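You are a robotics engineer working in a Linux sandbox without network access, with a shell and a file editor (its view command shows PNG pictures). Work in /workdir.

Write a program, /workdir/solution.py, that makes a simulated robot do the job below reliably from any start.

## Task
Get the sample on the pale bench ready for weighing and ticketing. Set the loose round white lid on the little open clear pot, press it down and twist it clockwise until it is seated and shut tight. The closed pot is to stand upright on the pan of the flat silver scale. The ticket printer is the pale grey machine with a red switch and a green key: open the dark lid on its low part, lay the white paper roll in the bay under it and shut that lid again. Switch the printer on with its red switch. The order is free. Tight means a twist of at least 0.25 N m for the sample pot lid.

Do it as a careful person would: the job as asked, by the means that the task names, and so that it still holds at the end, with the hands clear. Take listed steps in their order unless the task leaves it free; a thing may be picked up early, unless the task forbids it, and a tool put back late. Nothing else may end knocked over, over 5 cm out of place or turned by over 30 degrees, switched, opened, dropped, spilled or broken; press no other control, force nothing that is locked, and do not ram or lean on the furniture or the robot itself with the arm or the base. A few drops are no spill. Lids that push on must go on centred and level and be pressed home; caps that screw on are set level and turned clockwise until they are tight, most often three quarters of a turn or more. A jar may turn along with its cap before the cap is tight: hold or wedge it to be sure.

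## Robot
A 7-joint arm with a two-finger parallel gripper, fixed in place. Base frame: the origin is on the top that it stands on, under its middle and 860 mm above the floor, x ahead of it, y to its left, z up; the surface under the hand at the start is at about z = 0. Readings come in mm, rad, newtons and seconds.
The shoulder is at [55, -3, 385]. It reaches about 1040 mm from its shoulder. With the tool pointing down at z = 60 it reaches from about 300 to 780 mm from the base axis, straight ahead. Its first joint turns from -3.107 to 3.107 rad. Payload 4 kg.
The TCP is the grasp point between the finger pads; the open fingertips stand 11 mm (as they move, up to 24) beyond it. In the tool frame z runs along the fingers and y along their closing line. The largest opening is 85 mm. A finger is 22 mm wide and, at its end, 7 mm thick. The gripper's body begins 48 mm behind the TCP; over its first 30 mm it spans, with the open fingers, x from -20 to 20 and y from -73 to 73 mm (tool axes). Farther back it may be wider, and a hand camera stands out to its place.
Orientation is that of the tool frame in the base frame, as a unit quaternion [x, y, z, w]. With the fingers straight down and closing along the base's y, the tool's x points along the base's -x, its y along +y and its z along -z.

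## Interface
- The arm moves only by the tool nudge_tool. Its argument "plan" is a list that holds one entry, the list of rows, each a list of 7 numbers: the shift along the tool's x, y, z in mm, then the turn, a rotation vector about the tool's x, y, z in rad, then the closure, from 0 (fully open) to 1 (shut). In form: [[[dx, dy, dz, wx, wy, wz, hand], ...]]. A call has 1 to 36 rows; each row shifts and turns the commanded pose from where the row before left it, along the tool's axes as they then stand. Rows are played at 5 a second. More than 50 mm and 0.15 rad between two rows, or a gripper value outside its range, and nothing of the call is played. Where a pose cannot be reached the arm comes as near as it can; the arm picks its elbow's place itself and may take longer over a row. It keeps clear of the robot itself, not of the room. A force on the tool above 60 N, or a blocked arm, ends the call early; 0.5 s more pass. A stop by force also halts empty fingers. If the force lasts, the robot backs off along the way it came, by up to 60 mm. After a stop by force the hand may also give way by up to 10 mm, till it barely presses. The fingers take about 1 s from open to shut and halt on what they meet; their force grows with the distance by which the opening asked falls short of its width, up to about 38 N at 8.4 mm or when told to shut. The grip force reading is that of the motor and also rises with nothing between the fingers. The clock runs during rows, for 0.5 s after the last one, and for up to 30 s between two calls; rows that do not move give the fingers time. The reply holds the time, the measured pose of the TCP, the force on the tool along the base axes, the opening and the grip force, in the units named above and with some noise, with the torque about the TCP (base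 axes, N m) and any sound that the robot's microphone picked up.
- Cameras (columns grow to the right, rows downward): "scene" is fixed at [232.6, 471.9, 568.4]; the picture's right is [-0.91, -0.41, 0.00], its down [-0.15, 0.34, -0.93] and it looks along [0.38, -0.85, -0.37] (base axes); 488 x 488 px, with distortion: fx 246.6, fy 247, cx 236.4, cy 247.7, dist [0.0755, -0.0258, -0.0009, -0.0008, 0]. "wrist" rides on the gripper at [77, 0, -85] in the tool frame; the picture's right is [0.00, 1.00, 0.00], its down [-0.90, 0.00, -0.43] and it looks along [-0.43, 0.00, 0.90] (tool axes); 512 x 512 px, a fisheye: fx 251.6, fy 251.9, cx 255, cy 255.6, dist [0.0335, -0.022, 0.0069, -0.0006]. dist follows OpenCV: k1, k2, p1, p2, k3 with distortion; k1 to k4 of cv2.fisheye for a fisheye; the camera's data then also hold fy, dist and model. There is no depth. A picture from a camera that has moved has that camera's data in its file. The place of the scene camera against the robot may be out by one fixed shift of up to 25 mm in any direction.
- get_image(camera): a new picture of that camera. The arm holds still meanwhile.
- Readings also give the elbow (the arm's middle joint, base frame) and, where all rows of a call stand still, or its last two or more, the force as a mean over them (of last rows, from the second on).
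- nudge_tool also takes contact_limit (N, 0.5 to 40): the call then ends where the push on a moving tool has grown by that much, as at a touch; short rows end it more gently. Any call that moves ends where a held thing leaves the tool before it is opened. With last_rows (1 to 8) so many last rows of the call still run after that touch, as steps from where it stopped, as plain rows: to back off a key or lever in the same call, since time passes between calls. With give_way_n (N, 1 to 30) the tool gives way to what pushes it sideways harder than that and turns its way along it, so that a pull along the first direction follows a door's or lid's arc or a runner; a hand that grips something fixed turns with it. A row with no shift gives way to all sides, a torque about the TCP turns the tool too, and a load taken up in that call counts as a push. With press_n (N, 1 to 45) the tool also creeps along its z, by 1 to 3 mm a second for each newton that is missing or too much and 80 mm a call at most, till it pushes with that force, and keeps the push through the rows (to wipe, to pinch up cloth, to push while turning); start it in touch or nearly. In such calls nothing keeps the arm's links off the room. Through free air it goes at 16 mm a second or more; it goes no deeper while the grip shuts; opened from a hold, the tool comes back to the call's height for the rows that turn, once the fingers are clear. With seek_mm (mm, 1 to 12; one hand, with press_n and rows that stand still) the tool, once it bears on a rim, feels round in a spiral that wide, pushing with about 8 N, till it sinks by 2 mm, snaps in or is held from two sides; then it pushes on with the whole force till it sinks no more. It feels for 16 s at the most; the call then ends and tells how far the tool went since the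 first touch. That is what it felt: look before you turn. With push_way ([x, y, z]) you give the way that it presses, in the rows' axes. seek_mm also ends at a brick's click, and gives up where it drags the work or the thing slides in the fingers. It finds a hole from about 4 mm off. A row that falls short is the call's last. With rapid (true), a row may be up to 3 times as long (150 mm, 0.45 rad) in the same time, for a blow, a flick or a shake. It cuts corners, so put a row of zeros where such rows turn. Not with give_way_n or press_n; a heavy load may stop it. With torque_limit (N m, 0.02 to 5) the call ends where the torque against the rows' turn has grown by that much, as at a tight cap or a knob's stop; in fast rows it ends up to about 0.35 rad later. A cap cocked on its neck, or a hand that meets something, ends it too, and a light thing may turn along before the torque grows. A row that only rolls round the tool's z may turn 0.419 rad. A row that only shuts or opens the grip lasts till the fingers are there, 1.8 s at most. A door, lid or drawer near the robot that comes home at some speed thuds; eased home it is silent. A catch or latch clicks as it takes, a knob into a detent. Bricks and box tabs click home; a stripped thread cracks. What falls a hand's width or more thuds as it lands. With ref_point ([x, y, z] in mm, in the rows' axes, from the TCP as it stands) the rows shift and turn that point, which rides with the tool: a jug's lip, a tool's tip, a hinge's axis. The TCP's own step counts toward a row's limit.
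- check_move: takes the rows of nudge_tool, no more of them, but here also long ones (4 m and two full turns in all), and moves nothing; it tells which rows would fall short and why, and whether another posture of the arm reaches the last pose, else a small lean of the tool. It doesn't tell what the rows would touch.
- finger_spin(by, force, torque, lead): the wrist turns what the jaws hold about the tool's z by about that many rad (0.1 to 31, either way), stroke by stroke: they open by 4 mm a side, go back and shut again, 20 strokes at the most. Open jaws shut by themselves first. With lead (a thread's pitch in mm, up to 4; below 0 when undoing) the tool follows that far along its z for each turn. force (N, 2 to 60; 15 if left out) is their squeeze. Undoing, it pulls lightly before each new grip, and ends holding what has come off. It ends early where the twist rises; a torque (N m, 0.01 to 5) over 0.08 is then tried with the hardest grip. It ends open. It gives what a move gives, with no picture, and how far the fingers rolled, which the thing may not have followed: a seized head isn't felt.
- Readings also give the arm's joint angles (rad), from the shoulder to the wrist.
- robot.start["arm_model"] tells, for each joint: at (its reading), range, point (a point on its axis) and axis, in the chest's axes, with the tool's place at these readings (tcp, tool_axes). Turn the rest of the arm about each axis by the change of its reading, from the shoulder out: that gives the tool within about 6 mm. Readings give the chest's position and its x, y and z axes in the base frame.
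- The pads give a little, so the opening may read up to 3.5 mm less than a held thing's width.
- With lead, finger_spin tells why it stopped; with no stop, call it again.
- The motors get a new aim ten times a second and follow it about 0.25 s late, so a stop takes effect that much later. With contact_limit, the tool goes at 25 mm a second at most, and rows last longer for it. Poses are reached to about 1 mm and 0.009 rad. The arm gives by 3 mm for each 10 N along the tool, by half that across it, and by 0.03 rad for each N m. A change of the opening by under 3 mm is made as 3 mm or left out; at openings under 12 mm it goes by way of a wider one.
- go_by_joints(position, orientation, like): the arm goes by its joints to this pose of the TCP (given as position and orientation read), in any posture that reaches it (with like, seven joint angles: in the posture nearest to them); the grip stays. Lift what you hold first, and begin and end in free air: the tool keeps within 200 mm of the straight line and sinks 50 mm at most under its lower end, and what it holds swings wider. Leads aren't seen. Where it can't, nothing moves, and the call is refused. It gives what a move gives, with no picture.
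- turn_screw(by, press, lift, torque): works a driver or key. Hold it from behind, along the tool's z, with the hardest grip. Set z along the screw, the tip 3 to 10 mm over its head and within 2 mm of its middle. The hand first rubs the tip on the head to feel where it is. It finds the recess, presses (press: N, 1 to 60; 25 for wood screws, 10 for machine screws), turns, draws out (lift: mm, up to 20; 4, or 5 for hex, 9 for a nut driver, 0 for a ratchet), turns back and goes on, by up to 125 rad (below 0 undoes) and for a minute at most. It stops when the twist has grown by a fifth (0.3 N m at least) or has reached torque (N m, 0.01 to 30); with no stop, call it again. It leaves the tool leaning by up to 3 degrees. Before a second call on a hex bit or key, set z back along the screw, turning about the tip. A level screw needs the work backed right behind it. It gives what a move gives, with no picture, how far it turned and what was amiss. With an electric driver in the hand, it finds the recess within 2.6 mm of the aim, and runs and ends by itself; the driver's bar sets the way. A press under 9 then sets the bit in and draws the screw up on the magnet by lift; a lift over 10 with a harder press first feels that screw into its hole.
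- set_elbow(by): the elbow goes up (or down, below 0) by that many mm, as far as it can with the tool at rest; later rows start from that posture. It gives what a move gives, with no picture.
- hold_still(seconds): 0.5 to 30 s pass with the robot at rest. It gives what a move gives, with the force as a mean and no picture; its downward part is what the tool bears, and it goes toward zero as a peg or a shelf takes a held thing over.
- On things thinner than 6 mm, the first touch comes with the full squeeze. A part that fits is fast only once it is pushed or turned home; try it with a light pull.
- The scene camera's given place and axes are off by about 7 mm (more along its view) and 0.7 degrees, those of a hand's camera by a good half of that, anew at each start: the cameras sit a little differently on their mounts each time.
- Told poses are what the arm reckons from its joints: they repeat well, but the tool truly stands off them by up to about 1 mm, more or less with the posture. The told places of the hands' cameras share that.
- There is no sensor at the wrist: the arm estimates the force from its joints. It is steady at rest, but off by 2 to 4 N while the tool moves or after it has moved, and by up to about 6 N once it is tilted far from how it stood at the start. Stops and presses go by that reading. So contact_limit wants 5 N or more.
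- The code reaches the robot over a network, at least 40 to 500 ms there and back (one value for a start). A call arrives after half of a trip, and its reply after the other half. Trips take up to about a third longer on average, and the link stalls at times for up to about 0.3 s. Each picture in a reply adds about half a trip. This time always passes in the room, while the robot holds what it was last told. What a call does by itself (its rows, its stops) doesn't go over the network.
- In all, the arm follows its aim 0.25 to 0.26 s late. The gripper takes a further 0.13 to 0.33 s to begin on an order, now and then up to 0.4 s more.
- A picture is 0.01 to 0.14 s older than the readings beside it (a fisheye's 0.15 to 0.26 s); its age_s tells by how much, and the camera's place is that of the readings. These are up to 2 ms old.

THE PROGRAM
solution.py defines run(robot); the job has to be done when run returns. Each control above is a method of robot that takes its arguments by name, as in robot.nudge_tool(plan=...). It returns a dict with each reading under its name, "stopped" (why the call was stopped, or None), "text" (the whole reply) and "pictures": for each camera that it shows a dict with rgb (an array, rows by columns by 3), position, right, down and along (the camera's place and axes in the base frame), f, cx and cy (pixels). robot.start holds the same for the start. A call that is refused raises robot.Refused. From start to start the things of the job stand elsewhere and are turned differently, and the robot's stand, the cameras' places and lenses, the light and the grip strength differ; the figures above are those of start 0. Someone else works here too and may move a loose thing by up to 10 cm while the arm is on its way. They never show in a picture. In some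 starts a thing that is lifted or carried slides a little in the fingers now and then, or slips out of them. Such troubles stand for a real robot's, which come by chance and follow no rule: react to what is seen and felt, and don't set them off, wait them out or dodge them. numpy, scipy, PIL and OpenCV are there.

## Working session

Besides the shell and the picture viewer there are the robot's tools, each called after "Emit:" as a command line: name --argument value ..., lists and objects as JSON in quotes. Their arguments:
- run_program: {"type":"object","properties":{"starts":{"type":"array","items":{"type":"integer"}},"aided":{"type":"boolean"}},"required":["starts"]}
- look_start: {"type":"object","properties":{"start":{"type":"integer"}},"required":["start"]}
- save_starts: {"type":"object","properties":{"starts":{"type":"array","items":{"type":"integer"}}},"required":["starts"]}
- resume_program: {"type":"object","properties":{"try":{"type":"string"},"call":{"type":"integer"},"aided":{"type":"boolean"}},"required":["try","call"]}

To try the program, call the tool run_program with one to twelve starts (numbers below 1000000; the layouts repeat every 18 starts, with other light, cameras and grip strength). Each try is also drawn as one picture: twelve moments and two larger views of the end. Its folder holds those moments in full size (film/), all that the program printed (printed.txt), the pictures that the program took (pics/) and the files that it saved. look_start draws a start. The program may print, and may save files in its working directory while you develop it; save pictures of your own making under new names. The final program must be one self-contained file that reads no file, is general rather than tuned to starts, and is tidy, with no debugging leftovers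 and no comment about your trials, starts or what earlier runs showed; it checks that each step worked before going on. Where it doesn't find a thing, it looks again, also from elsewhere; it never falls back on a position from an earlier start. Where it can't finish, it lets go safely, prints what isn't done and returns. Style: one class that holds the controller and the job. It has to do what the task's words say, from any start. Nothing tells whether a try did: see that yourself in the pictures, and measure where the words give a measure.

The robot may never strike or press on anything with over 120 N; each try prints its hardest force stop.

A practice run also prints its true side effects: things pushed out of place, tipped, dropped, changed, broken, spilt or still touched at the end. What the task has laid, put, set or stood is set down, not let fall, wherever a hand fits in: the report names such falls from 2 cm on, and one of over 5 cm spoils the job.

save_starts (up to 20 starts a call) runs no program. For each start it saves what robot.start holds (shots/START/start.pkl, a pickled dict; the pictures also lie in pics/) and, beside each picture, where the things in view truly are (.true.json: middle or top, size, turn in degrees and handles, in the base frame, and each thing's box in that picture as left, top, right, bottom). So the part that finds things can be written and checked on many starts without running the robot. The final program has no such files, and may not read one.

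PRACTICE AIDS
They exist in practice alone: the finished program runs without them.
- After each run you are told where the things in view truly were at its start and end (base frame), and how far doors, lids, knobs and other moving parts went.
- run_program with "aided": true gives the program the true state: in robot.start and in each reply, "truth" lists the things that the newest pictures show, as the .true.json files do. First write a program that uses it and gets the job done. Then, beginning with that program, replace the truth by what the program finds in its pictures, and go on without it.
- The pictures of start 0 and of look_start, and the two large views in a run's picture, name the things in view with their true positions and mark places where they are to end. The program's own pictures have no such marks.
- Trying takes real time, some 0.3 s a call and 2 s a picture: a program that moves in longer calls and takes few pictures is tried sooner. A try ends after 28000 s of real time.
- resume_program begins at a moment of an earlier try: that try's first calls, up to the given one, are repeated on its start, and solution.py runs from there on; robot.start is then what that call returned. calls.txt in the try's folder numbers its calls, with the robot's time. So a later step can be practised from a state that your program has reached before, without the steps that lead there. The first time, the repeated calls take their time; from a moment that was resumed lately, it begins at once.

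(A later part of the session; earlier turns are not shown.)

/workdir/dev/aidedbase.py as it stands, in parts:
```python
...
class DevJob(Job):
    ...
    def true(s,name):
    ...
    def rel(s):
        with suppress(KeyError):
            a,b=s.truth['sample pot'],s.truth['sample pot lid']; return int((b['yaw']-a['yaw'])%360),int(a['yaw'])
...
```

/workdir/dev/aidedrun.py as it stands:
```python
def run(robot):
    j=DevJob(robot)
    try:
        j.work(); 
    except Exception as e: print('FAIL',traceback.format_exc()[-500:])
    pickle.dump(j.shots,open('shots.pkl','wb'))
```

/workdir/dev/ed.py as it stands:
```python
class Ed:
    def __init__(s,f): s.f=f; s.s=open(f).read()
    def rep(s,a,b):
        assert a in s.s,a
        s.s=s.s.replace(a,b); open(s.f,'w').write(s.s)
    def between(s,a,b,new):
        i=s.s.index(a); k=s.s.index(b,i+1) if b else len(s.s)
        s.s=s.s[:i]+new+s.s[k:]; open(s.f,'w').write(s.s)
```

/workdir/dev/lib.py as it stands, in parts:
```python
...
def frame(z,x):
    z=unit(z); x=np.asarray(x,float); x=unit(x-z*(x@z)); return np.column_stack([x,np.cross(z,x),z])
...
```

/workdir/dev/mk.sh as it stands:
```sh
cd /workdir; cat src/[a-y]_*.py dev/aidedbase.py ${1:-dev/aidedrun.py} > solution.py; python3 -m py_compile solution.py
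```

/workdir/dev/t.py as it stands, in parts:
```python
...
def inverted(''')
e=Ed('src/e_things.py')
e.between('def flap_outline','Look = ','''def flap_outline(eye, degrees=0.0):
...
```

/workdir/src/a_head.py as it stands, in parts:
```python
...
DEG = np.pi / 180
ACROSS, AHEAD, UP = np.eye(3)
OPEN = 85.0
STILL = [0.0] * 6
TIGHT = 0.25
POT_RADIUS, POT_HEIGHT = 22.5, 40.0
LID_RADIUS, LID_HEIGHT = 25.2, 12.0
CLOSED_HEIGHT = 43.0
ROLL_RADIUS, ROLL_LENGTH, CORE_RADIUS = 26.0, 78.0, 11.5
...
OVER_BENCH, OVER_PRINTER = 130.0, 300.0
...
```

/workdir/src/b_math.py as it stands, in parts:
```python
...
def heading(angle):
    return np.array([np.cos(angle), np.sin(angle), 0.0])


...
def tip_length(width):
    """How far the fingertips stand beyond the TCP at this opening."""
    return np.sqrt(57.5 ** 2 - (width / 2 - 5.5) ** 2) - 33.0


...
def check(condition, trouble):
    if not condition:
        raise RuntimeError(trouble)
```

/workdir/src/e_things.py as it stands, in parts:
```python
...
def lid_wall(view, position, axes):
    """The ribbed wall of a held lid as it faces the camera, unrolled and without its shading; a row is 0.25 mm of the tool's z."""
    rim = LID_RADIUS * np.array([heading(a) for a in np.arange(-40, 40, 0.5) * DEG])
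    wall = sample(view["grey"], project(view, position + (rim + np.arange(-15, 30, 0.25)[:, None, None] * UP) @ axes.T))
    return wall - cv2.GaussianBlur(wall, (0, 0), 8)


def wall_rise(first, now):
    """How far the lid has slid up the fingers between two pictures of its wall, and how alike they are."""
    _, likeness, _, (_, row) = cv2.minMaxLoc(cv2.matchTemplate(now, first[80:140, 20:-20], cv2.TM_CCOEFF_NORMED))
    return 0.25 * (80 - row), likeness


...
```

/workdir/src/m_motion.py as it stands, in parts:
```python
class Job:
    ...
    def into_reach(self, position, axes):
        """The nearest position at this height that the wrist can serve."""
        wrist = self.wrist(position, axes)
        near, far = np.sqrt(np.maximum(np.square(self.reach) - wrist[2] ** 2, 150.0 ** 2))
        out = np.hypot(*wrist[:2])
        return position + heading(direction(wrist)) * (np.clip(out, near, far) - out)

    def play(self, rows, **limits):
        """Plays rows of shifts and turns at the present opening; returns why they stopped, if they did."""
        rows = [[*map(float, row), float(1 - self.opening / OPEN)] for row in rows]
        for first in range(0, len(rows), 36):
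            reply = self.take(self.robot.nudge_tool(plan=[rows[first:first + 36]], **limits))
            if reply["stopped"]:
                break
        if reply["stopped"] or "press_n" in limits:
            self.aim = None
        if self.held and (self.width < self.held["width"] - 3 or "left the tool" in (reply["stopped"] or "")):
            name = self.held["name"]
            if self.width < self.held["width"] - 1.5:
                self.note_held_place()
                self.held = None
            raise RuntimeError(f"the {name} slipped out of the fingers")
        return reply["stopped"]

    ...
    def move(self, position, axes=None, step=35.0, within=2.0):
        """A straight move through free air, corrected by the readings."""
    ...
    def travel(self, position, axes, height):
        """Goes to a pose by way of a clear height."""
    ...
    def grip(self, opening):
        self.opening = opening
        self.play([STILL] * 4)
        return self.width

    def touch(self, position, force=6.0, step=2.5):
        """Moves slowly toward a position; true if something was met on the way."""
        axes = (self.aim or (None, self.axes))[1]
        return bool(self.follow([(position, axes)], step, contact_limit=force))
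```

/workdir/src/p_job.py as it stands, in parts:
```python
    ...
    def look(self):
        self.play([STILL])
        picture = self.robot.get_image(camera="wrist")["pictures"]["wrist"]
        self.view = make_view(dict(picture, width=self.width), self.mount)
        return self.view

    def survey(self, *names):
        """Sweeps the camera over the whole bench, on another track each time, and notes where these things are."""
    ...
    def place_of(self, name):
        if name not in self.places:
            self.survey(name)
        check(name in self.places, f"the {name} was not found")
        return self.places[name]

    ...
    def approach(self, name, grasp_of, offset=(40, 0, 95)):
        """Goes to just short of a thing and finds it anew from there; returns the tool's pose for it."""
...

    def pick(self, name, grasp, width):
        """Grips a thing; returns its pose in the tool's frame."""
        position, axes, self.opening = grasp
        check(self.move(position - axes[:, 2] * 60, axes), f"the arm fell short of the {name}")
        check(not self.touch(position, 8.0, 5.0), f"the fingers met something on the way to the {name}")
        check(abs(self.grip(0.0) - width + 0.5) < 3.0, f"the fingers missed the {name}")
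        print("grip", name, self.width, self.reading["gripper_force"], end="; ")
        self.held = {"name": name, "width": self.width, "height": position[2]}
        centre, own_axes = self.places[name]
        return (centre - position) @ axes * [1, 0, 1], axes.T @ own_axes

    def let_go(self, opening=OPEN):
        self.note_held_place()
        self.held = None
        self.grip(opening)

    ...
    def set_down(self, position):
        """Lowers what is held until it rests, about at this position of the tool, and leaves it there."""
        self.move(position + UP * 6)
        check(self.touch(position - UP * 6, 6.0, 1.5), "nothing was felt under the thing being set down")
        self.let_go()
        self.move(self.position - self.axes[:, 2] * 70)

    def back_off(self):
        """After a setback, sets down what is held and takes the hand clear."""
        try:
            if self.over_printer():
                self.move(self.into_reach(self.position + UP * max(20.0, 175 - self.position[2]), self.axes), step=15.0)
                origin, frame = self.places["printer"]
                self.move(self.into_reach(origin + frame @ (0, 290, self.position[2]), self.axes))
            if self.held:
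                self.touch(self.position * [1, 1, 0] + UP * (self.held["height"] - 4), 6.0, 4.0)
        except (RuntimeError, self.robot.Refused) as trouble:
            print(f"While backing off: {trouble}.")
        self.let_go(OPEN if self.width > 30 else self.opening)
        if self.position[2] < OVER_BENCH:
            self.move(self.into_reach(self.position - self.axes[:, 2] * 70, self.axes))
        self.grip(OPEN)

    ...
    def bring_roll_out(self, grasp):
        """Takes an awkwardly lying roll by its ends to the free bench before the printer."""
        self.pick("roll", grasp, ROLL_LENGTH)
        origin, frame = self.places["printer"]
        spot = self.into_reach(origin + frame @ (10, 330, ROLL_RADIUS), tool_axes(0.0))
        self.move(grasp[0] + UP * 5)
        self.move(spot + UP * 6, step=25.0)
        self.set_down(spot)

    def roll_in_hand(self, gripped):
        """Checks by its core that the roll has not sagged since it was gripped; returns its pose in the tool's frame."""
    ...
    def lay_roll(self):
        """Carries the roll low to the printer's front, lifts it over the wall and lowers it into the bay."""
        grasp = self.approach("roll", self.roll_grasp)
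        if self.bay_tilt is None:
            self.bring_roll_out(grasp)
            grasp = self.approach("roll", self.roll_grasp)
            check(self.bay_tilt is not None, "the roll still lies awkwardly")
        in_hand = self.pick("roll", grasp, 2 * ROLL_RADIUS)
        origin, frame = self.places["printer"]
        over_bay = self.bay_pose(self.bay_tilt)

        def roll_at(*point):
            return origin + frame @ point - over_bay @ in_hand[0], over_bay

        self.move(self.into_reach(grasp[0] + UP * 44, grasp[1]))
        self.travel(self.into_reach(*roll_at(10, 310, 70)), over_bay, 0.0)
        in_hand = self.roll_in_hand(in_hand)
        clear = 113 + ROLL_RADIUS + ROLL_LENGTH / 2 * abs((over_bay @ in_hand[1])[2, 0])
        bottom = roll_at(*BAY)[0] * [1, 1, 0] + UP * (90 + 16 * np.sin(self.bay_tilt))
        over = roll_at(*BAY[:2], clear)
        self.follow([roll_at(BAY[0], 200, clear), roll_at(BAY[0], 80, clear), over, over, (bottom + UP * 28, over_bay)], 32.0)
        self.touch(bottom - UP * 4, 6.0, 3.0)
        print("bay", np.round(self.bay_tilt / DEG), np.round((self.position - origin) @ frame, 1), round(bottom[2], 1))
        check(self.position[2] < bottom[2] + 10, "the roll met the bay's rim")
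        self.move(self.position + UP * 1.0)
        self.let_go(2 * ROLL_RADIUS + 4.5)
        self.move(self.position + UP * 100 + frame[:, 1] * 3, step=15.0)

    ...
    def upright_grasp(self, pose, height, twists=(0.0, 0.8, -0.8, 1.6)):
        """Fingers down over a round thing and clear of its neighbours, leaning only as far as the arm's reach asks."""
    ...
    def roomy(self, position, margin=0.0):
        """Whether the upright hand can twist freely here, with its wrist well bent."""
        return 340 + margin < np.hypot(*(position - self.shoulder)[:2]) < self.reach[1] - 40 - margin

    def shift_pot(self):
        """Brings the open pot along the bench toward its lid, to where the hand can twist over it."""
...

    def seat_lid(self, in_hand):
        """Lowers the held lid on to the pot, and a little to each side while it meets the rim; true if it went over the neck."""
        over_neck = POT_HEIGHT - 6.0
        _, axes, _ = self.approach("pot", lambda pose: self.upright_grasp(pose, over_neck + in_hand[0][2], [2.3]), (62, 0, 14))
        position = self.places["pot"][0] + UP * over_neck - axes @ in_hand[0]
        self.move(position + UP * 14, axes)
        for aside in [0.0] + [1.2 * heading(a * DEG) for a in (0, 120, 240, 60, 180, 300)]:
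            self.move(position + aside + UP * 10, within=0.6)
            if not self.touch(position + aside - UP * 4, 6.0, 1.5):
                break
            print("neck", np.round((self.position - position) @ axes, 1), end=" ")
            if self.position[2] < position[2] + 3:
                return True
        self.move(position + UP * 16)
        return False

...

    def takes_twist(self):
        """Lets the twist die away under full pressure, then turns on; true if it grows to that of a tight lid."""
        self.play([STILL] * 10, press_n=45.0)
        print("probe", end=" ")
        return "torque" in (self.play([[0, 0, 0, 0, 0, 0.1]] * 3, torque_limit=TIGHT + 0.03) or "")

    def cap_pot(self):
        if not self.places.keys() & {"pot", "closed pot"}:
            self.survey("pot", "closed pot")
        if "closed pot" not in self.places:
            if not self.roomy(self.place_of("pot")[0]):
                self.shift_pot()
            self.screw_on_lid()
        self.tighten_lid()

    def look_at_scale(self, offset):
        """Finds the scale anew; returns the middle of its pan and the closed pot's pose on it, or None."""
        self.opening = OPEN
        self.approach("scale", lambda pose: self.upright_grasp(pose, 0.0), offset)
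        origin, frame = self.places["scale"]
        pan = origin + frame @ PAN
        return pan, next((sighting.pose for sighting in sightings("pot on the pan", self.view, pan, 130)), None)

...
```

```bash
cd /workdir; cat > dev/_e.py <<'E'
from ed import Ed
e=Ed('src/m_motion.py')
e.rep('''self.width < self.held["width"] - 3 or "left''','''self.width < self.held["width"] - 2 or "left''')
e=Ed('src/p_job.py')
e.between('    def pick(','    def let_go(','''    def pick(self, name, grasp, width, squeeze=3.5):
        """Grips a thing, asking for an opening so much under its width; returns its pose in the tool's frame."""
        position, axes, self.opening = grasp
        check(self.move(position - axes[:, 2] * 60, axes), f"the arm fell short of the {name}")
        check(not self.touch(position, 8.0, 5.0), f"the fingers met something on the way to the {name}")
        check(abs(self.grip(width - squeeze) - width) < 0.6 * min(squeeze, 5.0), f"the fingers missed the {name}")
        print("grip", name, self.width, self.reading["gripper_force"], end="; ")
        self.held = {"name": name, "width": self.width, "rest": (position, axes)}
        centre, own_axes = self.places[name]
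        return (centre - position) @ axes * [1, 0, 1], axes.T @ own_axes

''')
e.rep('''        self.move(position + UP * 6)
        check(self.touch(position - UP * 6, 6.0, 1.5)''','''        self.move(position + UP * 8)
        check(self.touch(position - UP * 16, 6.0, 1.5)''')
e.rep('''"""After a setback, sets down what is held and takes the hand clear."""''','''"""After a setback, sets down what is held where there is room for it and takes the hand clear."""''')
e.rep('''                self.touch(self.position * [1, 1, 0] + UP * (self.held["height"] - 4), 6.0, 4.0)
''','''                position, axes = self.held["rest"]
                self.travel(self.into_reach(position + UP * 48, axes), axes, max(self.position[2], position[2] + 48))
                self.touch(position - UP * 16, 6.0, 3.0)
''')
e.rep('self.pick("roll", grasp, ROLL_LENGTH)','self.pick("roll", grasp, ROLL_LENGTH, 12.0)')
e.rep('self.pick("roll", grasp, 2 * ROLL_RADIUS)','self.pick("roll", grasp, 2 * ROLL_RADIUS, 12.0)')
e.rep('''        in_hand = self.roll_in_hand(in_hand)
''','''        self.held["rest"] = (self.position - UP * (70 - ROLL_RADIUS), over_bay)
        in_hand = self.roll_in_hand(in_hand)
''')
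e.between('    def seat_lid(','    def takes_twist(','''    def look_at_held_lid(self):
        return lid_wall(self.look(), self.position, self.axes)

    def seat_lid(self, in_hand, wall):
        """Lowers the held lid on to the pot, and a little to each side while it meets the rim; true if it went over the neck."""
        over_neck = POT_HEIGHT - 6.0
        _, axes, _ = self.approach("pot", lambda pose: self.upright_grasp(pose, over_neck + in_hand[0][2], [2.3]), (62, 0, 14))
        position, rise = self.places["pot"][0] + UP * over_neck - axes @ in_hand[0], 0.0
        self.move(position + UP * 14, axes)
        for aside in [0.0] + [1.2 * heading(a * DEG) for a in (0, 120, 240, 60, 180, 300)]:
            self.move(position + aside + UP * (10 - rise), within=0.6)
            check(self.touch(position + aside - UP * 18, 6.0, 1.5), "the pot was not felt under the lid")
            rise, likeness = wall_rise(wall, self.look_at_held_lid())
            print("neck", np.round((self.position - position) @ axes, 1), rise, round(likeness, 2), end=" ")
            if likeness > 0.35 and self.position[2] + rise < position[2] + 3:
                return True
            check(likeness > 0.35 and abs(rise) < 9, "the lid has slid in the fingers")
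        self.move(position + UP * 16)
        return False

    def screw_on_lid(self):
        """Sets the lid on the pot and turns it down under a light push."""
        grasp = self.approach("lid", lambda pose: self.upright_grasp(pose, tip_length(2 * LID_RADIUS) + 2.5, (2.3, 1.5, 0.7, 0.0)))
        in_hand = self.pick("lid", grasp, 2 * LID_RADIUS)
        wall = self.look_at_held_lid()
        self.move(grasp[0] + UP * (POT_HEIGHT + 8))
        check(any(self.seat_lid(in_hand, wall) for _ in range(2)), "the lid does not go over the pot's neck")
        self.grip(0.0)
        height = self.position[2]
        self.play([STILL] * 3 + [[0, 0, 0, 0, 0, 0.2]] * 24, press_n=22.0)
        print("turned", round(self.position[2] - height, 1), self.rel())
        check(self.position[2] < height - 1.5, "the lid did not screw down")
        self.let_go(72.0)
        del self.places["lid"], self.places["pot"]
        self.places["closed pot"] = (self.position * [1, 1, 0], np.eye(3))
        self.move(self.position + UP * 50)

    def tighten_lid(self):
        """Twists the lid with the fingertips pressed on its top, which holds the pot fast on the bench."""
        opening = 16.0
        position, axes, _ = self.approach("closed pot", lambda pose: self.upright_grasp(pose, CLOSED_HEIGHT + tip_length(opening), [1.2]))
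        self.opening = opening
        self.move(position + UP * 25, axes)
        self.move(position + UP * 8, within=0.8)
        check(self.touch(position - UP * 4, 6.0, 1.5), "the lid was not felt")
        self.play([STILL] * 4 + [[0, 0, 0, 0, 0, 0.15]] * 8, press_n=45.0)
        print("tight", np.round(self.position - position, 1), self.reading["force"][2], self.width, self.rel(), end=" ")
        seated = -5 < self.position[2] - position[2] < 2
        tight = seated and any(self.takes_twist() for _ in range(3))
        print(self.rel())
        self.places["closed pot"] = (position * [1, 1, 0], np.eye(3))
        self.play([[0, 0, -15, 0, 0, 0]] * 3)
        self.move(self.places["closed pot"][0] + UP * OVER_BENCH)
        check(tight, "the lid did not take the full twist")

''')
e.between('    def cap_pot(','    def look_at_scale(','''    def cap_pot(self):
        loose = {"lid", "pot"}
        if "closed pot" not in self.places and not loose <= self.places.keys():
            self.survey("closed pot", *loose - self.places.keys())
        if loose <= self.places.keys() or "closed pot" not in self.places:
            if not self.roomy(self.place_of("pot")[0]):
                self.shift_pot()
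            self.screw_on_lid()
        self.tighten_lid()

''')
E
PYTHONPATH=dev python3 dev/_e.py; sh dev/mk.sh
```

```text
(no output)
```

Emit:
run_program --starts '[24,47,49,50,52,44]' --aided true

```text
start 24: the program ran to its end; ended at 372 s after 199 calls; force stops 0; side effects: none; picture: runs/040_start24/film.png
truly, at the start (base frame, mm): sample pot middle [403.0, -67.0, 20.0], turned -116.0 degrees; check scale pan top [360.0, -258.0, 18.0], turned 180.0 degrees; ticket roll lid middle [681.0, -439.0, 110.0], turned to -0.0 degrees (shut 0.0, open 105.0); ticket roll middle [737.0, 87.0, 26.0], turned 117.0 degrees; slate blue tester bottle pump middle [260.0, -487.0, 194.0], slid to -0.0 (shut 0.0, open 8.0); copper brown shampoo bottle pump middle [132.0, -497.0, 206.0], slid to -0.0 (shut 0.0, open 8.0); white price ticket middle [250.0, -700.0, 457.0], turned 180.0 degrees; white scalp cream tube middle [290.0, -740.0, 559.0], turned -179.0 degrees; white scalp cream tube middle [144.0, -740.0, 559.0], turned -179.0 degrees; sage green hair oil box flap middle [20.0, -478.0, 152.0], turned to -0.0 degrees (shut 0.0, open 160.0); slate blue tester bottle middle [260.0, -490.0, 88.0], turned 180.0 degrees; copper brown shampoo bottle middle [130.0, -500.0, 93.0], turned 180.0 degrees; sage green hair oil box flap middle [-70.0, -458.0, 152.0], turned to -0.0 degrees (shut 0.0, open 160.0); sage green hair oil box middle [20.0, -480.0, 76.0], turned 174.0 degrees
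truly, at the end (base frame, mm): sample pot middle [360.0, -258.0, 38.0], turned 143.0 degrees; check scale pan top [360.0, -258.0, 18.0], turned 180.0 degrees; ticket roll lid middle [681.0, -439.0, 110.0], turned to -0.0 degrees (shut 0.0, open 105.0); ticket station power switch middle [713.0, -365.0, 72.0], turned to 8.0 degrees (shut -8.0, open 8.0); sample pot lid middle [360.0, -258.0, 55.0], turned 175.0 degrees; slate blue tester bottle pump middle [260.0, -487.0, 194.0], slid to -0.0 (shut 0.0, open 8.0); check scale middle [360.0, -240.0, 9.0], turned 180.0 degrees; check scale tare button middle [305.0, -154.0, 19.0], slid to -0.0 (shut 0.0, open 2.0); rubber stamp middle [550.0, -300.0, 39.0], turned -170.0 degrees; copper brown shampoo bottle pump middle [132.0, -497.0, 206.0], slid to -0.0 (shut 0.0, open 8.0); slate blue tester bottle middle [260.0, -490.0, 88.0], turned 180.0 degrees; ink pad middle [430.0, -470.0, 8.0], turned 180.0 degrees; return slip card middle [580.0, -175.0, 0.0], turned -176.0 degrees; copper brown shampoo bottle middle [130.0, -500.0, 93.0], turned 180.0 degrees; green print key middle [658.0, -366.0, 73.0], slid to -0.0 (shut 0.0, open 4.0); price ticket station plug middle [540.0, -558.0, 85.0], turned 180.0 degrees
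truly, parts that move: ticket roll lid turns from 0 (shut) to 105 (open) degrees: -0 at the start, -0 to 104.1 on the way, -0 at the end; slate blue tester bottle pump slides from 0 (shut) to 8 (open) mm: -0 at the start, -0 to -0 on the way, -0 at the end; copper brown shampoo bottle pump slides from 0 (shut) to 8 (open) mm: -0 at the start, -0 to -0 on the way, -0 at the end; sage green hair oil box flap turns from 0 (shut) to 160 (open) degrees: -0 at the start, -0 to -0 on the way, -0 at the end; sage green hair oil box flap turns from 0 (shut) to 160 (open) degrees: -0 at the start, -0 to -0 on the way, -0 at the end; plum shampoo box flap turns from 0 (shut) to 160 (open) degrees: -0 at the start, -0 to -0 on the way, -0 at the end; sage green hair oil box flap turns from 0 (shut) to 160 (open) degrees: -0 at the start, -0 to -0 on the way, -0 at the end; green print key slides from 0 (shut) to 4 (open) mm: -0 at the start, -0 to -0 on the way, -0 at the end
JUMP approach [-0.5  1.3 -1.2  1.2 -1.6 -1.5  3.1] [0.1 1.  0.  0.3 0.1 1.7 1.9]
grip roll 52.1 33.9; held [0.7 0.2 3.9] 1.0; bay 6.0 [ 1.7 55.9 92.1] 91.7
JUMP approach [-0.8  1.3 -1.4  1.6 -1.6 -1.5  3.1] [-0.1  0.5  0.   1.4  0.   1.3  2.4]
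grip lid 50.8 18.3; neck [-0.5  0.2 -4.6] -1.5 0.74 neck [-0.2  1.  -3.5] -2.5 0.79 turned -7.0 (41, -142)
tight [ 6.6 -1.8 -2. ] 43.7 17.8 (32, 163) probe probe (32, 143)
grip closed pot 50.4 18.7; The job is done.

start 47: the program ran to its end; ended at 404 s after 213 calls; force stops 0; side effects: none; picture: runs/040_start47/film.png
truly, at the start (base frame, mm): sample pot middle [437.0, -51.0, 20.0], turned 146.0 degrees; check scale pan top [360.0, -258.0, 18.0], turned 180.0 degrees; ticket roll lid middle [681.0, -439.0, 110.0], turned to -0.0 degrees (shut 0.0, open 105.0); ticket roll middle [670.0, 62.0, 26.0], turned -110.0 degrees; ticket station power switch middle [713.0, -364.0, 72.0], turned to -8.0 degrees (shut -8.0, open 8.0); sample pot lid middle [520.0, -40.0, 6.0], turned 180.0 degrees; check scale tare button middle [305.0, -154.0, 19.0], slid to -0.0 (shut 0.0, open 2.0)
truly, at the end (base frame, mm): sample pot middle [360.0, -258.0, 38.0], turned 62.0 degrees; check scale pan top [360.0, -258.0, 18.0], turned 180.0 degrees; ticket roll lid middle [681.0, -439.0, 110.0], turned to -0.0 degrees (shut 0.0, open 105.0); ticket station power switch middle [713.0, -365.0, 72.0], turned to 8.0 degrees (shut -8.0, open 8.0); sample pot lid middle [360.0, -258.0, 55.0], turned -165.0 degrees; slate blue tester bottle pump middle [260.0, -487.0, 194.0], slid to -0.0 (shut 0.0, open 8.0); check scale middle [360.0, -240.0, 9.0], turned 180.0 degrees; check scale tare button middle [305.0, -154.0, 19.0], slid to -0.0 (shut 0.0, open 2.0); copper brown shampoo bottle pump middle [132.0, -497.0, 206.0], slid to -0.0 (shut 0.0, open 8.0); rubber stamp middle [550.0, -300.0, 39.0], turned -170.0 degrees; slate blue tester bottle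 middle [260.0, -490.0, 88.0], turned 180.0 degrees; ink pad middle [430.0, -470.0, 8.0], turned 180.0 degrees; return slip card middle [580.0, -175.0, 0.0], turned -176.0 degrees; copper brown shampoo bottle middle [130.0, -500.0, 93.0], turned 180.0 degrees; green print key middle [658.0, -366.0, 73.0], slid to -0.0 (shut 0.0, open 4.0); hair oil box flap middle [-65.0, -188.0, 152.0], turned to -0.0 degrees (shut 0.0, open 160.0)
truly, parts that move: ticket roll lid turns from 0 (shut) to 105 (open) degrees: -0 at the start, -0 to 104 on the way, -0 at the end; ticket station power switch turns from -8 (shut) to 8 (open) degrees: -8 at the start, -8 to 8 on the way, 8 at the end; check scale tare button slides from 0 (shut) to 2 (open) mm: -0 at the start, -0 to -0 on the way, -0 at the end; plum shampoo box flap turns from 0 (shut) to 160 (open) degrees: -0 at the start, -0 to -0 on the way, -0 at the end; copper brown shampoo bottle pump slides from 0 (shut) to 8 (open) mm: -0 at the start, -0 to -0 on the way, -0 at the end; coral body wash bottle pump slides from 0 (shut) to 8 (open) mm: -0 at the start, -0 to -0 on the way, -0 at the end; sage green hair oil box flap turns from 0 (shut) to 160 (open) degrees: -0 at the start, -0 to -0 on the way, -0 at the end; sage green hair oil box flap turns from 0 (shut) to 160 (open) degrees: -0 at the start, -0 to -0 on the way, -0 at the end
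JUMP survey [ 2.2 -0.3  2.1  1.6  0.3  1.4  3. ] [-0.2  0.2  0.   1.5  0.   1.4 -3. ]
JUMP approach [-0.4  1.4 -1.5  1.2 -1.6 -1.7  3.1] [0.1 0.8 0.  0.8 0.1 1.6 1.1]
Setback: the fingers missed the roll.
grip roll 51.7 35.4; held [ 1.3 -0.2  2.2] 1.0; bay 6.0 [ 0.4 55.9 90.5] 91.7
JUMP approach [-0.8  1.3 -1.4  1.6 -1.6 -1.5  3.1] [-0.1  0.5  0.   1.4  0.   1.2  2.4]
grip lid 50.9 17.9; neck [-0.7  0.4  0. ] 0.25 0.8 turned -3.6 (142, 120)
tight [ 7.2 -1.9 -1.3] 45.8 15.2 (134, 64) probe (133, 62)
grip closed pot 50.2 20.7; The job is done.

start 49: the program ran to its end; ended at 375 s after 206 calls; force stops 0; side effects: none; picture: runs/040_start49/film.png
truly, at the start (base frame, mm): sample pot middle [244.0, 149.0, 20.0], turned 87.0 degrees; check scale pan top [437.0, 72.0, 18.0], turned -135.0 degrees; ticket roll lid middle [792.0, 172.0, 110.0], turned to -0.0 degrees (shut 0.0, open 105.0); ticket roll middle [573.0, 488.0, 26.0], turned -6.0 degrees; ticket station power switch middle [762.0, 247.0, 72.0], turned to -8.0 degrees (shut -8.0, open 8.0); slate blue tester bottle pump middle [528.0, -160.0, 194.0], slid to -0.0 (shut 0.0, open 8.0); copper brown shampoo bottle pump middle [444.0, -258.0, 206.0], slid to -0.0 (shut 0.0, open 8.0); white price ticket middle [671.0, -318.0, 457.0], turned -135.0 degrees; slate blue tester bottle middle [530.0, -163.0, 88.0], turned -135.0 degrees; sage green hair oil box flap middle [352.0, -324.0, 152.0], turned to -0.0 degrees (shut 0.0, open 160.0); copper brown shampoo bottle middle [446.0, -262.0, 93.0], turned -135.0 degrees; white scalp cream tube middle [728.0, -318.0, 559.0], turned -133.0 degrees; white scalp cream tube middle [675.0, -371.0, 559.0], turned 15.0 degrees; white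 scalp cream tube middle [625.0, -421.0, 559.0], turned -134.0 degrees; sage green hair oil box flap middle [274.0, -374.0, 152.0], turned to -0.0 degrees (shut 0.0, open 160.0); check scale middle [424.0, 85.0, 9.0], turned -135.0 degrees
truly, at the end (base frame, mm): sample pot middle [437.0, 72.0, 38.0], turned 3.0 degrees; check scale pan top [437.0, 72.0, 18.0], turned -135.0 degrees; ticket roll lid middle [792.0, 172.0, 110.0], turned to -0.0 degrees (shut 0.0, open 105.0); ticket station power switch middle [762.0, 247.0, 72.0], turned to 8.0 degrees (shut -8.0, open 8.0); sample pot lid middle [437.0, 72.0, 55.0], turned -120.0 degrees; slate blue tester bottle pump middle [528.0, -160.0, 194.0], slid to -0.0 (shut 0.0, open 8.0); check scale middle [424.0, 85.0, 9.0], turned -135.0 degrees; check scale tare button middle [325.0, 107.0, 19.0], slid to -0.0 (shut 0.0, open 2.0); copper brown shampoo bottle pump middle [444.0, -258.0, 206.0], slid to -0.0 (shut 0.0, open 8.0); rubber stamp middle [601.0, 177.0, 39.0], turned -125.0 degrees; slate blue tester bottle middle [530.0, -163.0, 88.0], turned -135.0 degrees; ink pad middle [636.0, -28.0, 8.0], turned -135.0 degrees; return slip card middle [534.0, 286.0, 0.0], turned -131.0 degrees; copper brown shampoo bottle middle [446.0, -262.0, 93.0], turned -135.0 degrees; green print key middle [723.0, 207.0, 73.0], slid to -0.0 (shut 0.0, open 4.0); price ticket station plug middle [776.0, -13.0, 85.0], turned -135.0 degrees
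truly, parts that move: ticket roll lid turns from 0 (shut) to 105 (open) degrees: -0 at the start, -0 to 105 on the way, -0 at the end; ticket station power switch turns from -8 (shut) to 8 (open) degrees: -8 at the start, -8 to 8 on the way, 8 at the end; slate blue tester bottle pump slides from 0 (shut) to 8 (open) mm: -0 at the start, -0 to -0 on the way, -0 at the end; copper brown shampoo bottle pump slides from 0 (shut) to 8 (open) mm: -0 at the start, -0 to -0 on the way, -0 at the end; sage green hair oil box flap turns from 0 (shut) to 160 (open) degrees: -0 at the start, -0 to -0 on the way, -0 at the end; sage green hair oil box flap turns from 0 (shut) to 160 (open) degrees: -0 at the start, -0 to -0 on the way, -0 at the end; plum shampoo box flap turns from 0 (shut) to 160 (open) degrees: -0 at the start, -0 to -0 on the way, -0 at the end; conditioner flip lid turns from 0 (shut) to 150 (open) degrees: -0 at the start, -0 to -0 on the way, -0 at the end
JUMP load_printer [ 1.2  0.8  0.8  1.6  0.9  0.4 -1.4] [ 0.7  0.7  0.   1.6  1.5  0.8 -1.7]
grip roll 52.0 29.0; held [ 1.4 -0.   2.7] 1.0; bay 8.0 [ 2.1 56.2 92. ] 92.2
grip pot 44.4 15.9; grip lid 50.3 18.3; neck [-0.7  0.7 -5.9] -1.25 0.79 neck [-1.4  0.4 -5.8] -0.5 0.79 neck [ 0.9  0.5 -0.3] -1.25 0.81 turned -3.4 (247, 61)
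tight [ 5.1  5.2 -0.7] 47.9 6.8 (237, 6) probe (237, 3)
grip closed pot 50.3 18.5; The job is done.

start 50: the program ran to its end; ended at 394 s after 205 calls; force stops 0; side effects: none; picture: runs/040_start50/film.png
truly, at the start (base frame, mm): sample pot middle [410.0, 88.0, 20.0], turned 3.0 degrees; check scale pan top [410.0, -258.0, 18.0], turned 180.0 degrees; ticket roll lid middle [731.0, -439.0, 110.0], turned to -0.0 degrees (shut 0.0, open 105.0); ticket roll middle [925.0, -49.0, 26.0], turned -127.0 degrees; check scale tare button middle [355.0, -154.0, 19.0], slid to -0.0 (shut 0.0, open 2.0)
truly, at the end (base frame, mm): sample pot middle [411.0, -259.0, 38.0], turned -85.0 degrees; check scale pan top [410.0, -258.0, 18.0], turned 180.0 degrees; ticket roll lid middle [731.0, -439.0, 110.0], turned to -0.0 degrees (shut 0.0, open 105.0); sample pot lid middle [411.0, -259.0, 55.0], turned -148.0 degrees; slate blue tester bottle pump middle [310.0, -487.0, 194.0], slid to -0.0 (shut 0.0, open 8.0); check scale middle [410.0, -240.0, 9.0], turned 180.0 degrees; check scale tare button middle [355.0, -154.0, 19.0], slid to -0.0 (shut 0.0, open 2.0); copper brown shampoo bottle pump middle [182.0, -497.0, 206.0], slid to -0.0 (shut 0.0, open 8.0); rubber stamp middle [600.0, -300.0, 39.0], turned -170.0 degrees; slate blue tester bottle middle [310.0, -490.0, 88.0], turned 180.0 degrees; ink pad middle [480.0, -470.0, 8.0], turned 180.0 degrees; return slip card middle [630.0, -175.0, 0.0], turned -176.0 degrees; copper brown shampoo bottle middle [180.0, -500.0, 93.0], turned 180.0 degrees; green print key middle [708.0, -365.0, 73.0], slid to -0.0 (shut 0.0, open 4.0); sage green hair oil box flap middle [70.0, -478.0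, 152.0], turned to -0.0 degrees (shut 0.0, open 160.0); price ticket station plug middle [590.0, -558.0, 85.0], turned 180.0 degrees
truly, parts that move: ticket roll lid turns from 0 (shut) to 105 (open) degrees: -0 at the start, -0 to 103.5 on the way, -0 at the end; check scale tare button slides from 0 (shut) to 2 (open) mm: -0 at the start, -0 to -0 on the way, -0 at the end; sage green hair oil box flap turns from 0 (shut) to 160 (open) degrees: -0 at the start, -0 to -0 on the way, -0 at the end; copper brown shampoo bottle pump slides from 0 (shut) to 8 (open) mm: -0 at the start, -0 to -0 on the way, -0 at the end; coral body wash bottle pump slides from 0 (shut) to 8 (open) mm: -0 at the start, -0 to -0 on the way, -0 at the end; ticket station power switch turns from -8 (shut) to 8 (open) degrees: -8 at the start, -8 to 8 on the way, 8 at the end; plum shampoo box flap turns from 0 (shut) to 160 (open) degrees: -0 at the start, -0 to -0 on the way, -0 at the end; sage green hair oil box flap turns from 0 (shut) to 160 (open) degrees: -0 at the start, -0 to -0 on the way, -0 at the end
ERR survey pot [10.1 23.9  0. ]
JUMP attempt [ 0.8  0.3  1.1  1.9 -0.5  0.9  0.4] [-0.   0.2  0.   1.8  0.   0.8 -0.1]
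grip roll 51.5 34.7; held [-1.8  1.8  2.6] 1.0; bay 16.0 [-0.5 56.  93.5] 94.4
grip lid 50.7 20.5; neck [-0.3  0.3 -5.9] -0.5 0.61 neck [-0.9  0.6 -6. ] -1.0 0.6 neck [0.5 0.4 0. ] -0.5 0.64 turned -3.1 (306, -22)
tight [ 6.4  1.4 -1.3] 46.3 15.2 (297, -81) probe (297, -85)
grip closed pot 50.3 20.2; The job is done.

start 52: the program ran to its end; ended at 443 s after 216 calls; force stops 0; side effects: none; picture: runs/040_start52/film.png
truly, at the start (base frame, mm): sample pot middle [426.0, 61.0, 20.0], turned -5.0 degrees; check scale pan top [360.0, -258.0, 18.0], turned 180.0 degrees; ticket roll lid middle [681.0, -439.0, 110.0], turned to -0.0 degrees (shut 0.0, open 105.0); ticket roll middle [614.0, 43.0, 26.0], turned -102.0 degrees; ticket station power switch middle [713.0, -364.0, 72.0], turned to -8.0 degrees (shut -8.0, open 8.0); slate blue tester bottle pump middle [260.0, -487.0, 194.0], slid to -0.0 (shut 0.0, open 8.0); copper brown shampoo bottle pump middle [132.0, -496.0, 206.0], slid to -0.0 (shut 0.0, open 8.0); white price ticket middle [250.0, -700.0, 457.0], turned -180.0 degrees; slate blue tester bottle middle [260.0, -490.0, 88.0], turned -180.0 degrees; sage green hair oil box flap middle [20.0, -478.0, 152.0], turned to -0.0 degrees (shut 0.0, open 160.0); copper brown shampoo bottle middle [130.0, -500.0, 93.0], turned 180.0 degrees; white scalp cream tube middle [215.0, -740.0, 559.0], turned -30.0 degrees; white scalp cream tube middle [144.0, -740.0, 559.0], turned -179.0 degrees; check scale middle [360.0, -240.0, 9.0], turned 180.0 degrees; sage green hair oil box flap middle [-70.0, -458.0, 152.0], turned to -0.0 degrees (shut 0.0, open 160.0); sage green hair oil box middle [20.0, -480.0, 76.0], turned 174.0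 degrees
truly, at the end (base frame, mm): sample pot middle [362.0, -257.0, 38.0], turned -94.0 degrees; check scale pan top [360.0, -258.0, 18.0], turned -180.0 degrees; ticket roll lid middle [681.0, -439.0, 110.0], turned to -0.0 degrees (shut 0.0, open 105.0); ticket station power switch middle [713.0, -364.0, 72.0], turned to 8.0 degrees (shut -8.0, open 8.0); sample pot lid middle [362.0, -257.0, 55.0], turned -152.0 degrees; slate blue tester bottle pump middle [260.0, -487.0, 194.0], slid to -0.0 (shut 0.0, open 8.0); check scale middle [360.0, -240.0, 9.0], turned -180.0 degrees; check scale tare button middle [305.0, -154.0, 19.0], slid to -0.0 (shut 0.0, open 2.0); rubber stamp middle [550.0, -300.0, 39.0], turned -170.0 degrees; copper brown shampoo bottle pump middle [132.0, -496.0, 206.0], slid to -0.0 (shut 0.0, open 8.0); slate blue tester bottle middle [260.0, -490.0, 88.0], turned -180.0 degrees; ink pad middle [430.0, -470.0, 8.0], turned -180.0 degrees; return slip card middle [580.0, -175.0, 0.0], turned -176.0 degrees; copper brown shampoo bottle middle [130.0, -500.0, 93.0], turned 180.0 degrees; green print key middle [658.0, -365.0, 73.0], slid to -0.0 (shut 0.0, open 4.0); price ticket station plug middle [540.0, -558.0, 85.0], turned 180.0 degrees
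truly, parts that move: ticket roll lid turns from 0 (shut) to 105 (open) degrees: -0 at the start, -0 to 103.6 on the way, -0 at the end; ticket station power switch turns from -8 (shut) to 8 (open) degrees: -8 at the start, -8 to 8 on the way, 8 at the end; slate blue tester bottle pump slides from 0 (shut) to 8 (open) mm: -0 at the start, -0 to -0 on the way, -0 at the end; copper brown shampoo bottle pump slides from 0 (shut) to 8 (open) mm: -0 at the start, -0 to -0 on the way, -0 at the end; sage green hair oil box flap turns from 0 (shut) to 160 (open) degrees: -0 at the start, -0 to -0 on the way, -0 at the end; sage green hair oil box flap turns from 0 (shut) to 160 (open) degrees: -0 at the start, -0 to -0 on the way, -0 at the end; hair oil box flap turns from 0 (shut) to 160 (open) degrees: -0 at the start, -0 to -0 on the way, -0 at the end; plum shampoo box flap turns from 0 (shut) to 160 (open) degrees: -0 at the start, -0 to -0 on the way, -0 at the end
JUMP attempt [-0.4  0.6 -0.6  1.4 -2.8 -1.3  0.6] [ 0.   0.5  0.   1.4  0.   1.3 -2.3]
JUMP approach [-0.6  1.4 -1.5  1.4 -1.6 -1.7  3.1] [0.1 0.6 0.  1.2 0.1 1.4 1.3]
grip roll 51.6 29.7; STOP ['swing', 'travel'] stopped in row 16: the held thing left the tool; the commanded pose is [657. -93.  84.] 40.4
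Setback: the roll slipped out of the fingers.
grip roll 52.0 30.3; held [ 0.9 -0.4  0.9] 1.0; bay 6.0 [ 0.5 56.2 91.3] 91.7
JUMP approach [-0.8  1.3 -1.4  1.6 -1.6 -1.5  3.1] [-0.1  0.5  0.   1.4  0.   1.2  2.4]
grip lid 50.8 17.5; neck [-0.1 -0.8  0. ] -1.0 0.65 turned -3.6 (312, -32)
tight [ 7.1  0.1 -1. ] 46.8 15.2 (301, -89) probe (302, -94)
grip closed pot 50.4 17.3; The job is done.

start 44: the program ran to its end; ended at 426 s after 192 calls; force stops 0; side effects: none; picture: runs/040_start44/film.png
truly, at the start (base frame, mm): sample pot middle [365.0, 394.0, 20.0], turned 122.0 degrees; check scale pan top [437.0, 1.0, 18.0], turned -135.0 degrees; ticket roll lid middle [792.0, 101.0, 110.0], turned to -0.0 degrees (shut 0.0, open 105.0); ticket roll middle [638.0, 445.0, 26.0], turned -106.0 degrees; ticket station power switch middle [762.0, 176.0, 72.0], turned to -8.0 degrees (shut -8.0, open 8.0); slate blue tester bottle pump middle [528.0, -231.0, 194.0], slid to -0.0 (shut 0.0, open 8.0); copper brown shampoo bottle pump middle [444.0, -328.0, 206.0], slid to -0.0 (shut 0.0, open 8.0); white price ticket middle [671.0, -388.0, 457.0], turned -135.0 degrees; scalp cream flip lid middle [675.0, -442.0, 473.0], turned to -0.0 degrees (shut 0.0, open 150.0); white scalp cream tube middle [728.0, -389.0, 559.0], turned -133.0 degrees; white scalp cream tube middle [675.0, -442.0, 559.0], turned 15.0 degrees; scalp cream flip lid middle [625.0, -492.0, 473.0], turned to -0.0 degrees (shut 0.0, open 150.0); white scalp cream tube middle [625.0, -492.0, 559.0], turned -134.0 degrees; slate blue tester bottle middle [530.0, -233.0, 88.0], turned -135.0 degrees; sage green hair oil box flap middle [352.0, -394.0, 152.0], turned to -0.0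 degrees (shut 0.0, open 160.0); white scalp cream tube middle [767.0, -430.0, 559.0], turned -136.0 degrees
truly, at the end (base frame, mm): sample pot middle [437.0, 1.0, 38.0], turned -1.0 degrees; check scale pan top [437.0, 1.0, 18.0], turned -135.0 degrees; ticket roll lid middle [793.0, 101.0, 110.0], turned to -0.0 degrees (shut 0.0, open 105.0); ticket station power switch middle [762.0, 176.0, 72.0], turned to 8.0 degrees (shut -8.0, open 8.0); sample pot lid middle [437.0, 1.0, 55.0], turned -141.0 degrees; slate blue tester bottle pump middle [528.0, -231.0, 194.0], slid to -0.0 (shut 0.0, open 8.0); check scale middle [424.0, 14.0, 9.0], turned -135.0 degrees; check scale tare button middle [325.0, 36.0, 19.0], slid to -0.0 (shut 0.0, open 2.0); rubber stamp middle [601.0, 106.0, 39.0], turned -125.0 degrees; copper brown shampoo bottle pump middle [444.0, -328.0, 206.0], slid to -0.0 (shut 0.0, open 8.0); slate blue tester bottle middle [530.0, -233.0, 88.0], turned -135.0 degrees; ink pad middle [636.0, -99.0, 8.0], turned -135.0 degrees; return slip card middle [534.0, 216.0, 0.0], turned -131.0 degrees; copper brown shampoo bottle middle [446.0, -332.0, 93.0], turned -135.0 degrees; green print key middle [724.0, 136.0, 73.0], slid to -0.0 (shut 0.0, open 4.0); price ticket station plug middle [776.0, -83.0, 85.0], turned -135.0 degrees
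truly, parts that move: ticket roll lid turns from 0 (shut) to 105 (open) degrees: -0 at the start, -0 to 105 on the way, -0 at the end; ticket station power switch turns from -8 (shut) to 8 (open) degrees: -8 at the start, -8 to 8 on the way, 8 at the end; slate blue tester bottle pump slides from 0 (shut) to 8 (open) mm: -0 at the start, -0 to -0 on the way, -0 at the end; copper brown shampoo bottle pump slides from 0 (shut) to 8 (open) mm: -0 at the start, -0 to -0 on the way, -0 at the end; scalp cream flip lid turns from 0 (shut) to 150 (open) degrees: -0 at the start, -0 to -0 on the way, -0 at the end; scalp cream flip lid turns from 0 (shut) to 150 (open) degrees: -0 at the start, -0 to -0 on the way, -0 at the end; sage green hair oil box flap turns from 0 (shut) to 160 (open) degrees: -0 at the start, -0 to -0 on the way, -0 at the end; hair oil box flap turns from 0 (shut) to 160 (open) degrees: -0 at the start, -0 to -0 on the way, -0 at the end
JUMP approach [ 0.6  1.1 -0.6  0.3 -2.6 -1.8  0.5] [ 0.7  1.   0.   0.3 -0.   1.7 -2.5]
grip roll 52.0 43.7; held [-1.   0.7  2.8] 1.0; bay 2.0 [ 1.7 56.2 90.1] 90.6
JUMP approach [-0.1  1.3 -1.4  1.8 -1.6 -1.5  3.1] [0.6 0.4 0.  1.5 0.  1.2 2.4]
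grip lid 50.8 19.8; neck [ 0.1  0.3 -0.3] -0.75 0.67 turned -3.3 (229, 95)
tight [ 7.9  8.6 -1. ] 45.4 15.5 (219, 37) probe probe probe (219, 0)
grip closed pot 50.8 19.3; The job is done.
```

```bash
cd /workdir; grep -n get_image runs/040_start44/calls.txt | tail -6 | tr '\n' ';'; cat > dev/e10.py <<'E'
def run(robot):
    j=DevJob(robot); j.look(); print(j.rel(),j.position)
    opening=16.0
    for extra in (0.0,2.4,3.5):
        c=j.true('pot')[0]; position,axes,_=j.upright_grasp((c,np.eye(3)),CLOSED_HEIGHT+tip_length(opening),[1.2])
        j.opening=OPEN; j.travel(position+UP*40,axes,0.0); j.grip(opening)
        j.move(position + UP * 8, within=0.8); j.touch(position - UP * 4, 6.0, 1.5); r0=j.rel()
        j.play([STILL] * 4+[[0, 0, 0, 0, 0, 0.15]] * 4, press_n=45.0); print(extra,j.reading['force'],end=' ')
        s=j.play([[0,0,extra,0,0,0]]+[[0, 0, 0, 0, 0, 0.1]] * 4); print(j.reading['force'],j.width,s,end=' ')
        for lim in (0.25,0.28,0.31,0.34,0.37,0.40,0.43):
            j.play([STILL]*10); f=j.reading['force'][2],j.reading['wrist_torque'][2]
            ok="torque" in (j.play([[0, 0, 0, 0, 0, 0.1]] * 3, torque_limit=lim) or "")
            print(lim,f,ok,end='; ')
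        j.play([[0, 0, -15, 0, 0, 0]] * 3); j.opening=OPEN; j.move(position+UP*70); j.look()
        print(r0,j.rel(),j.heard)
E
sh dev/mk.sh dev/e10.py
```

```text
138:138 318.6 s get_image;145:145 327.8 s get_image;157:157 358.9 s get_image;173:173 389.6 s get_image;177:177 395.4 s get_image;191:191 423.7 s get_image;
```

Emit:
resume_program --try "040_start44" --call 157 --aided true

```text
start 44: the program ran to its end; ended at 518 s after 79 calls; force stops 0; side effects: none; picture: runs/041_start44/film.png
truly, at the start (base frame, mm): sample pot middle [365.0, 394.0, 20.0], turned 122.0 degrees; check scale pan top [437.0, 1.0, 18.0], turned -135.0 degrees; ticket roll lid middle [792.0, 101.0, 110.0], turned to -0.0 degrees (shut 0.0, open 105.0); ticket roll middle [638.0, 445.0, 26.0], turned -106.0 degrees; ticket station power switch middle [762.0, 176.0, 72.0], turned to -8.0 degrees (shut -8.0, open 8.0); slate blue tester bottle pump middle [528.0, -231.0, 194.0], slid to -0.0 (shut 0.0, open 8.0); copper brown shampoo bottle pump middle [444.0, -328.0, 206.0], slid to -0.0 (shut 0.0, open 8.0); white price ticket middle [671.0, -388.0, 457.0], turned -135.0 degrees; scalp cream flip lid middle [675.0, -442.0, 473.0], turned to -0.0 degrees (shut 0.0, open 150.0); white scalp cream tube middle [728.0, -389.0, 559.0], turned -133.0 degrees; white scalp cream tube middle [675.0, -442.0, 559.0], turned 15.0 degrees; scalp cream flip lid middle [625.0, -492.0, 473.0], turned to -0.0 degrees (shut 0.0, open 150.0); white scalp cream tube middle [625.0, -492.0, 559.0], turned -134.0 degrees; slate blue tester bottle middle [530.0, -233.0, 88.0], turned -135.0 degrees; sage green hair oil box flap middle [352.0, -394.0, 152.0], turned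 to -0.0 degrees (shut 0.0, open 160.0); white scalp cream tube middle [767.0, -430.0, 559.0], turned -136.0 degrees
truly, at the end (base frame, mm): sample pot middle [384.0, 443.0, 20.0], turned 82.0 degrees; check scale pan top [437.0, 1.0, 18.0], turned -135.0 degrees; sample pot lid middle [384.0, 443.0, 37.0], turned -59.0 degrees; return slip card middle [534.0, 216.0, 0.0], turned -131.0 degrees; old yellow offer ticket middle [672.0, 347.0, 0.0], turned -147.0 degrees; rubber stamp middle [601.0, 106.0, 39.0], turned -125.0 degrees; check scale middle [424.0, 14.0, 9.0], turned -135.0 degrees
truly, parts that move: ticket roll lid turns from 0 (shut) to 105 (open) degrees: -0 at the start, -0 to 105 on the way, -0 at the end; ticket station power switch turns from -8 (shut) to 8 (open) degrees: -8 at the start, -8 to 8 on the way, 8 at the end; slate blue tester bottle pump slides from 0 (shut) to 8 (open) mm: -0 at the start, -0 to -0 on the way, -0 at the end; copper brown shampoo bottle pump slides from 0 (shut) to 8 (open) mm: -0 at the start, -0 to -0 on the way, -0 at the end; scalp cream flip lid turns from 0 (shut) to 150 (open) degrees: -0 at the start, -0 to -0 on the way, -0 at the end; scalp cream flip lid turns from 0 (shut) to 150 (open) degrees: -0 at the start, -0 to -0 on the way, -0 at the end; sage green hair oil box flap turns from 0 (shut) to 160 (open) degrees: -0 at the start, -0 to -0 on the way, -0 at the end; hair oil box flap turns from 0 (shut) to 160 (open) degrees: -0 at the start, -0 to -0 on the way, -0 at the end
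(229, 95) [389.7 362.6 162.2]
0.0 [-2.2, -0.6, 41.5] [-0.5, 0.2, 39.7] 15.2 None 0.25 (40.0, 0.03) True; 0.28 (5.2, 0.08) False; 0.31 (5.8, -0.01) False; 0.34 (5.4, 0.02) False; 0.37 (3.9, 0.14) False; 0.4 (6.2, 0.07) False; 0.43 (6.0, -0.01) False; (229, 95) (222, -38) 
2.4 [-0.9, 0.1, 42.4] [0.4, -0.8, 44.7] 14.5 None 0.25 (44.8, -0.03) True; 0.28 (4.8, 0.05) False; 0.31 (4.4, 0.11) False; 0.34 (5.5, 0.08) False; 0.37 (4.6, 0.18) False; 0.4 (4.9, 0.14) False; 0.43 (5.2, 0.05) False; (222, -38) (219, -156) 
3.5 [-1.6, -0.1, 41.3] [-0.7, 0.2, 47.2] 14.5 None 0.25 (46.8, 0.08) True; 0.28 (5.1, 0.11) False; 0.31 (3.7, 0.08) False; 0.34 (4.6, 0.07) False; 0.37 (4.8, 0.12) False; 0.4 (5.3, 0.16) False; 0.43 (4.5, 0.08) False; (219, -156) (219, 82)
```

```bash
cd /workdir; cat > dev/_e.py <<'E'
from ed import Ed
e=Ed('src/p_job.py')
e.rep('''        tight = seated and any(self.takes_twist() for _ in range(3))
''','''        tight = seated and any(self.takes_twist() for _ in range(2))
''')
e.between('    def takes_twist(','    def cap_pot(','''    def takes_twist(self):
        """Turns on under a firmer push, lets the twist die away and turns again; true if it grows to that of a tight lid."""
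        for _ in range(5):
            if self.reading["force"][2] < 51:
                self.play([[0, 0, 1.5, 0, 0, 0.08], [0, 0, 0, 0, 0, 0.08]])
        self.play([STILL] * 10)
        print("probe", self.reading["force"][2], end=" ")
        return "torque" in (self.play([[0, 0, 0, 0, 0, 0.1]] * 3, torque_limit=TIGHT + 0.03) or "")

''')
e=Ed('src/e_things.py')
e.rep('''    return 0.25 * (80 - row), likeness''','''    rise = 0.25 * (80 - row)
    return (rise if abs(rise) > 3.5 else 0.0), likeness''')
e.rep('''"""How far the lid has slid up the fingers between two pictures of its wall, and how alike they are."""''','''"""How far the lid has plainly slid up the fingers between two pictures of its wall, and how alike they are."""''')
E
PYTHONPATH=dev python3 dev/_e.py; sh dev/mk.sh
```

```text
(no output)
```

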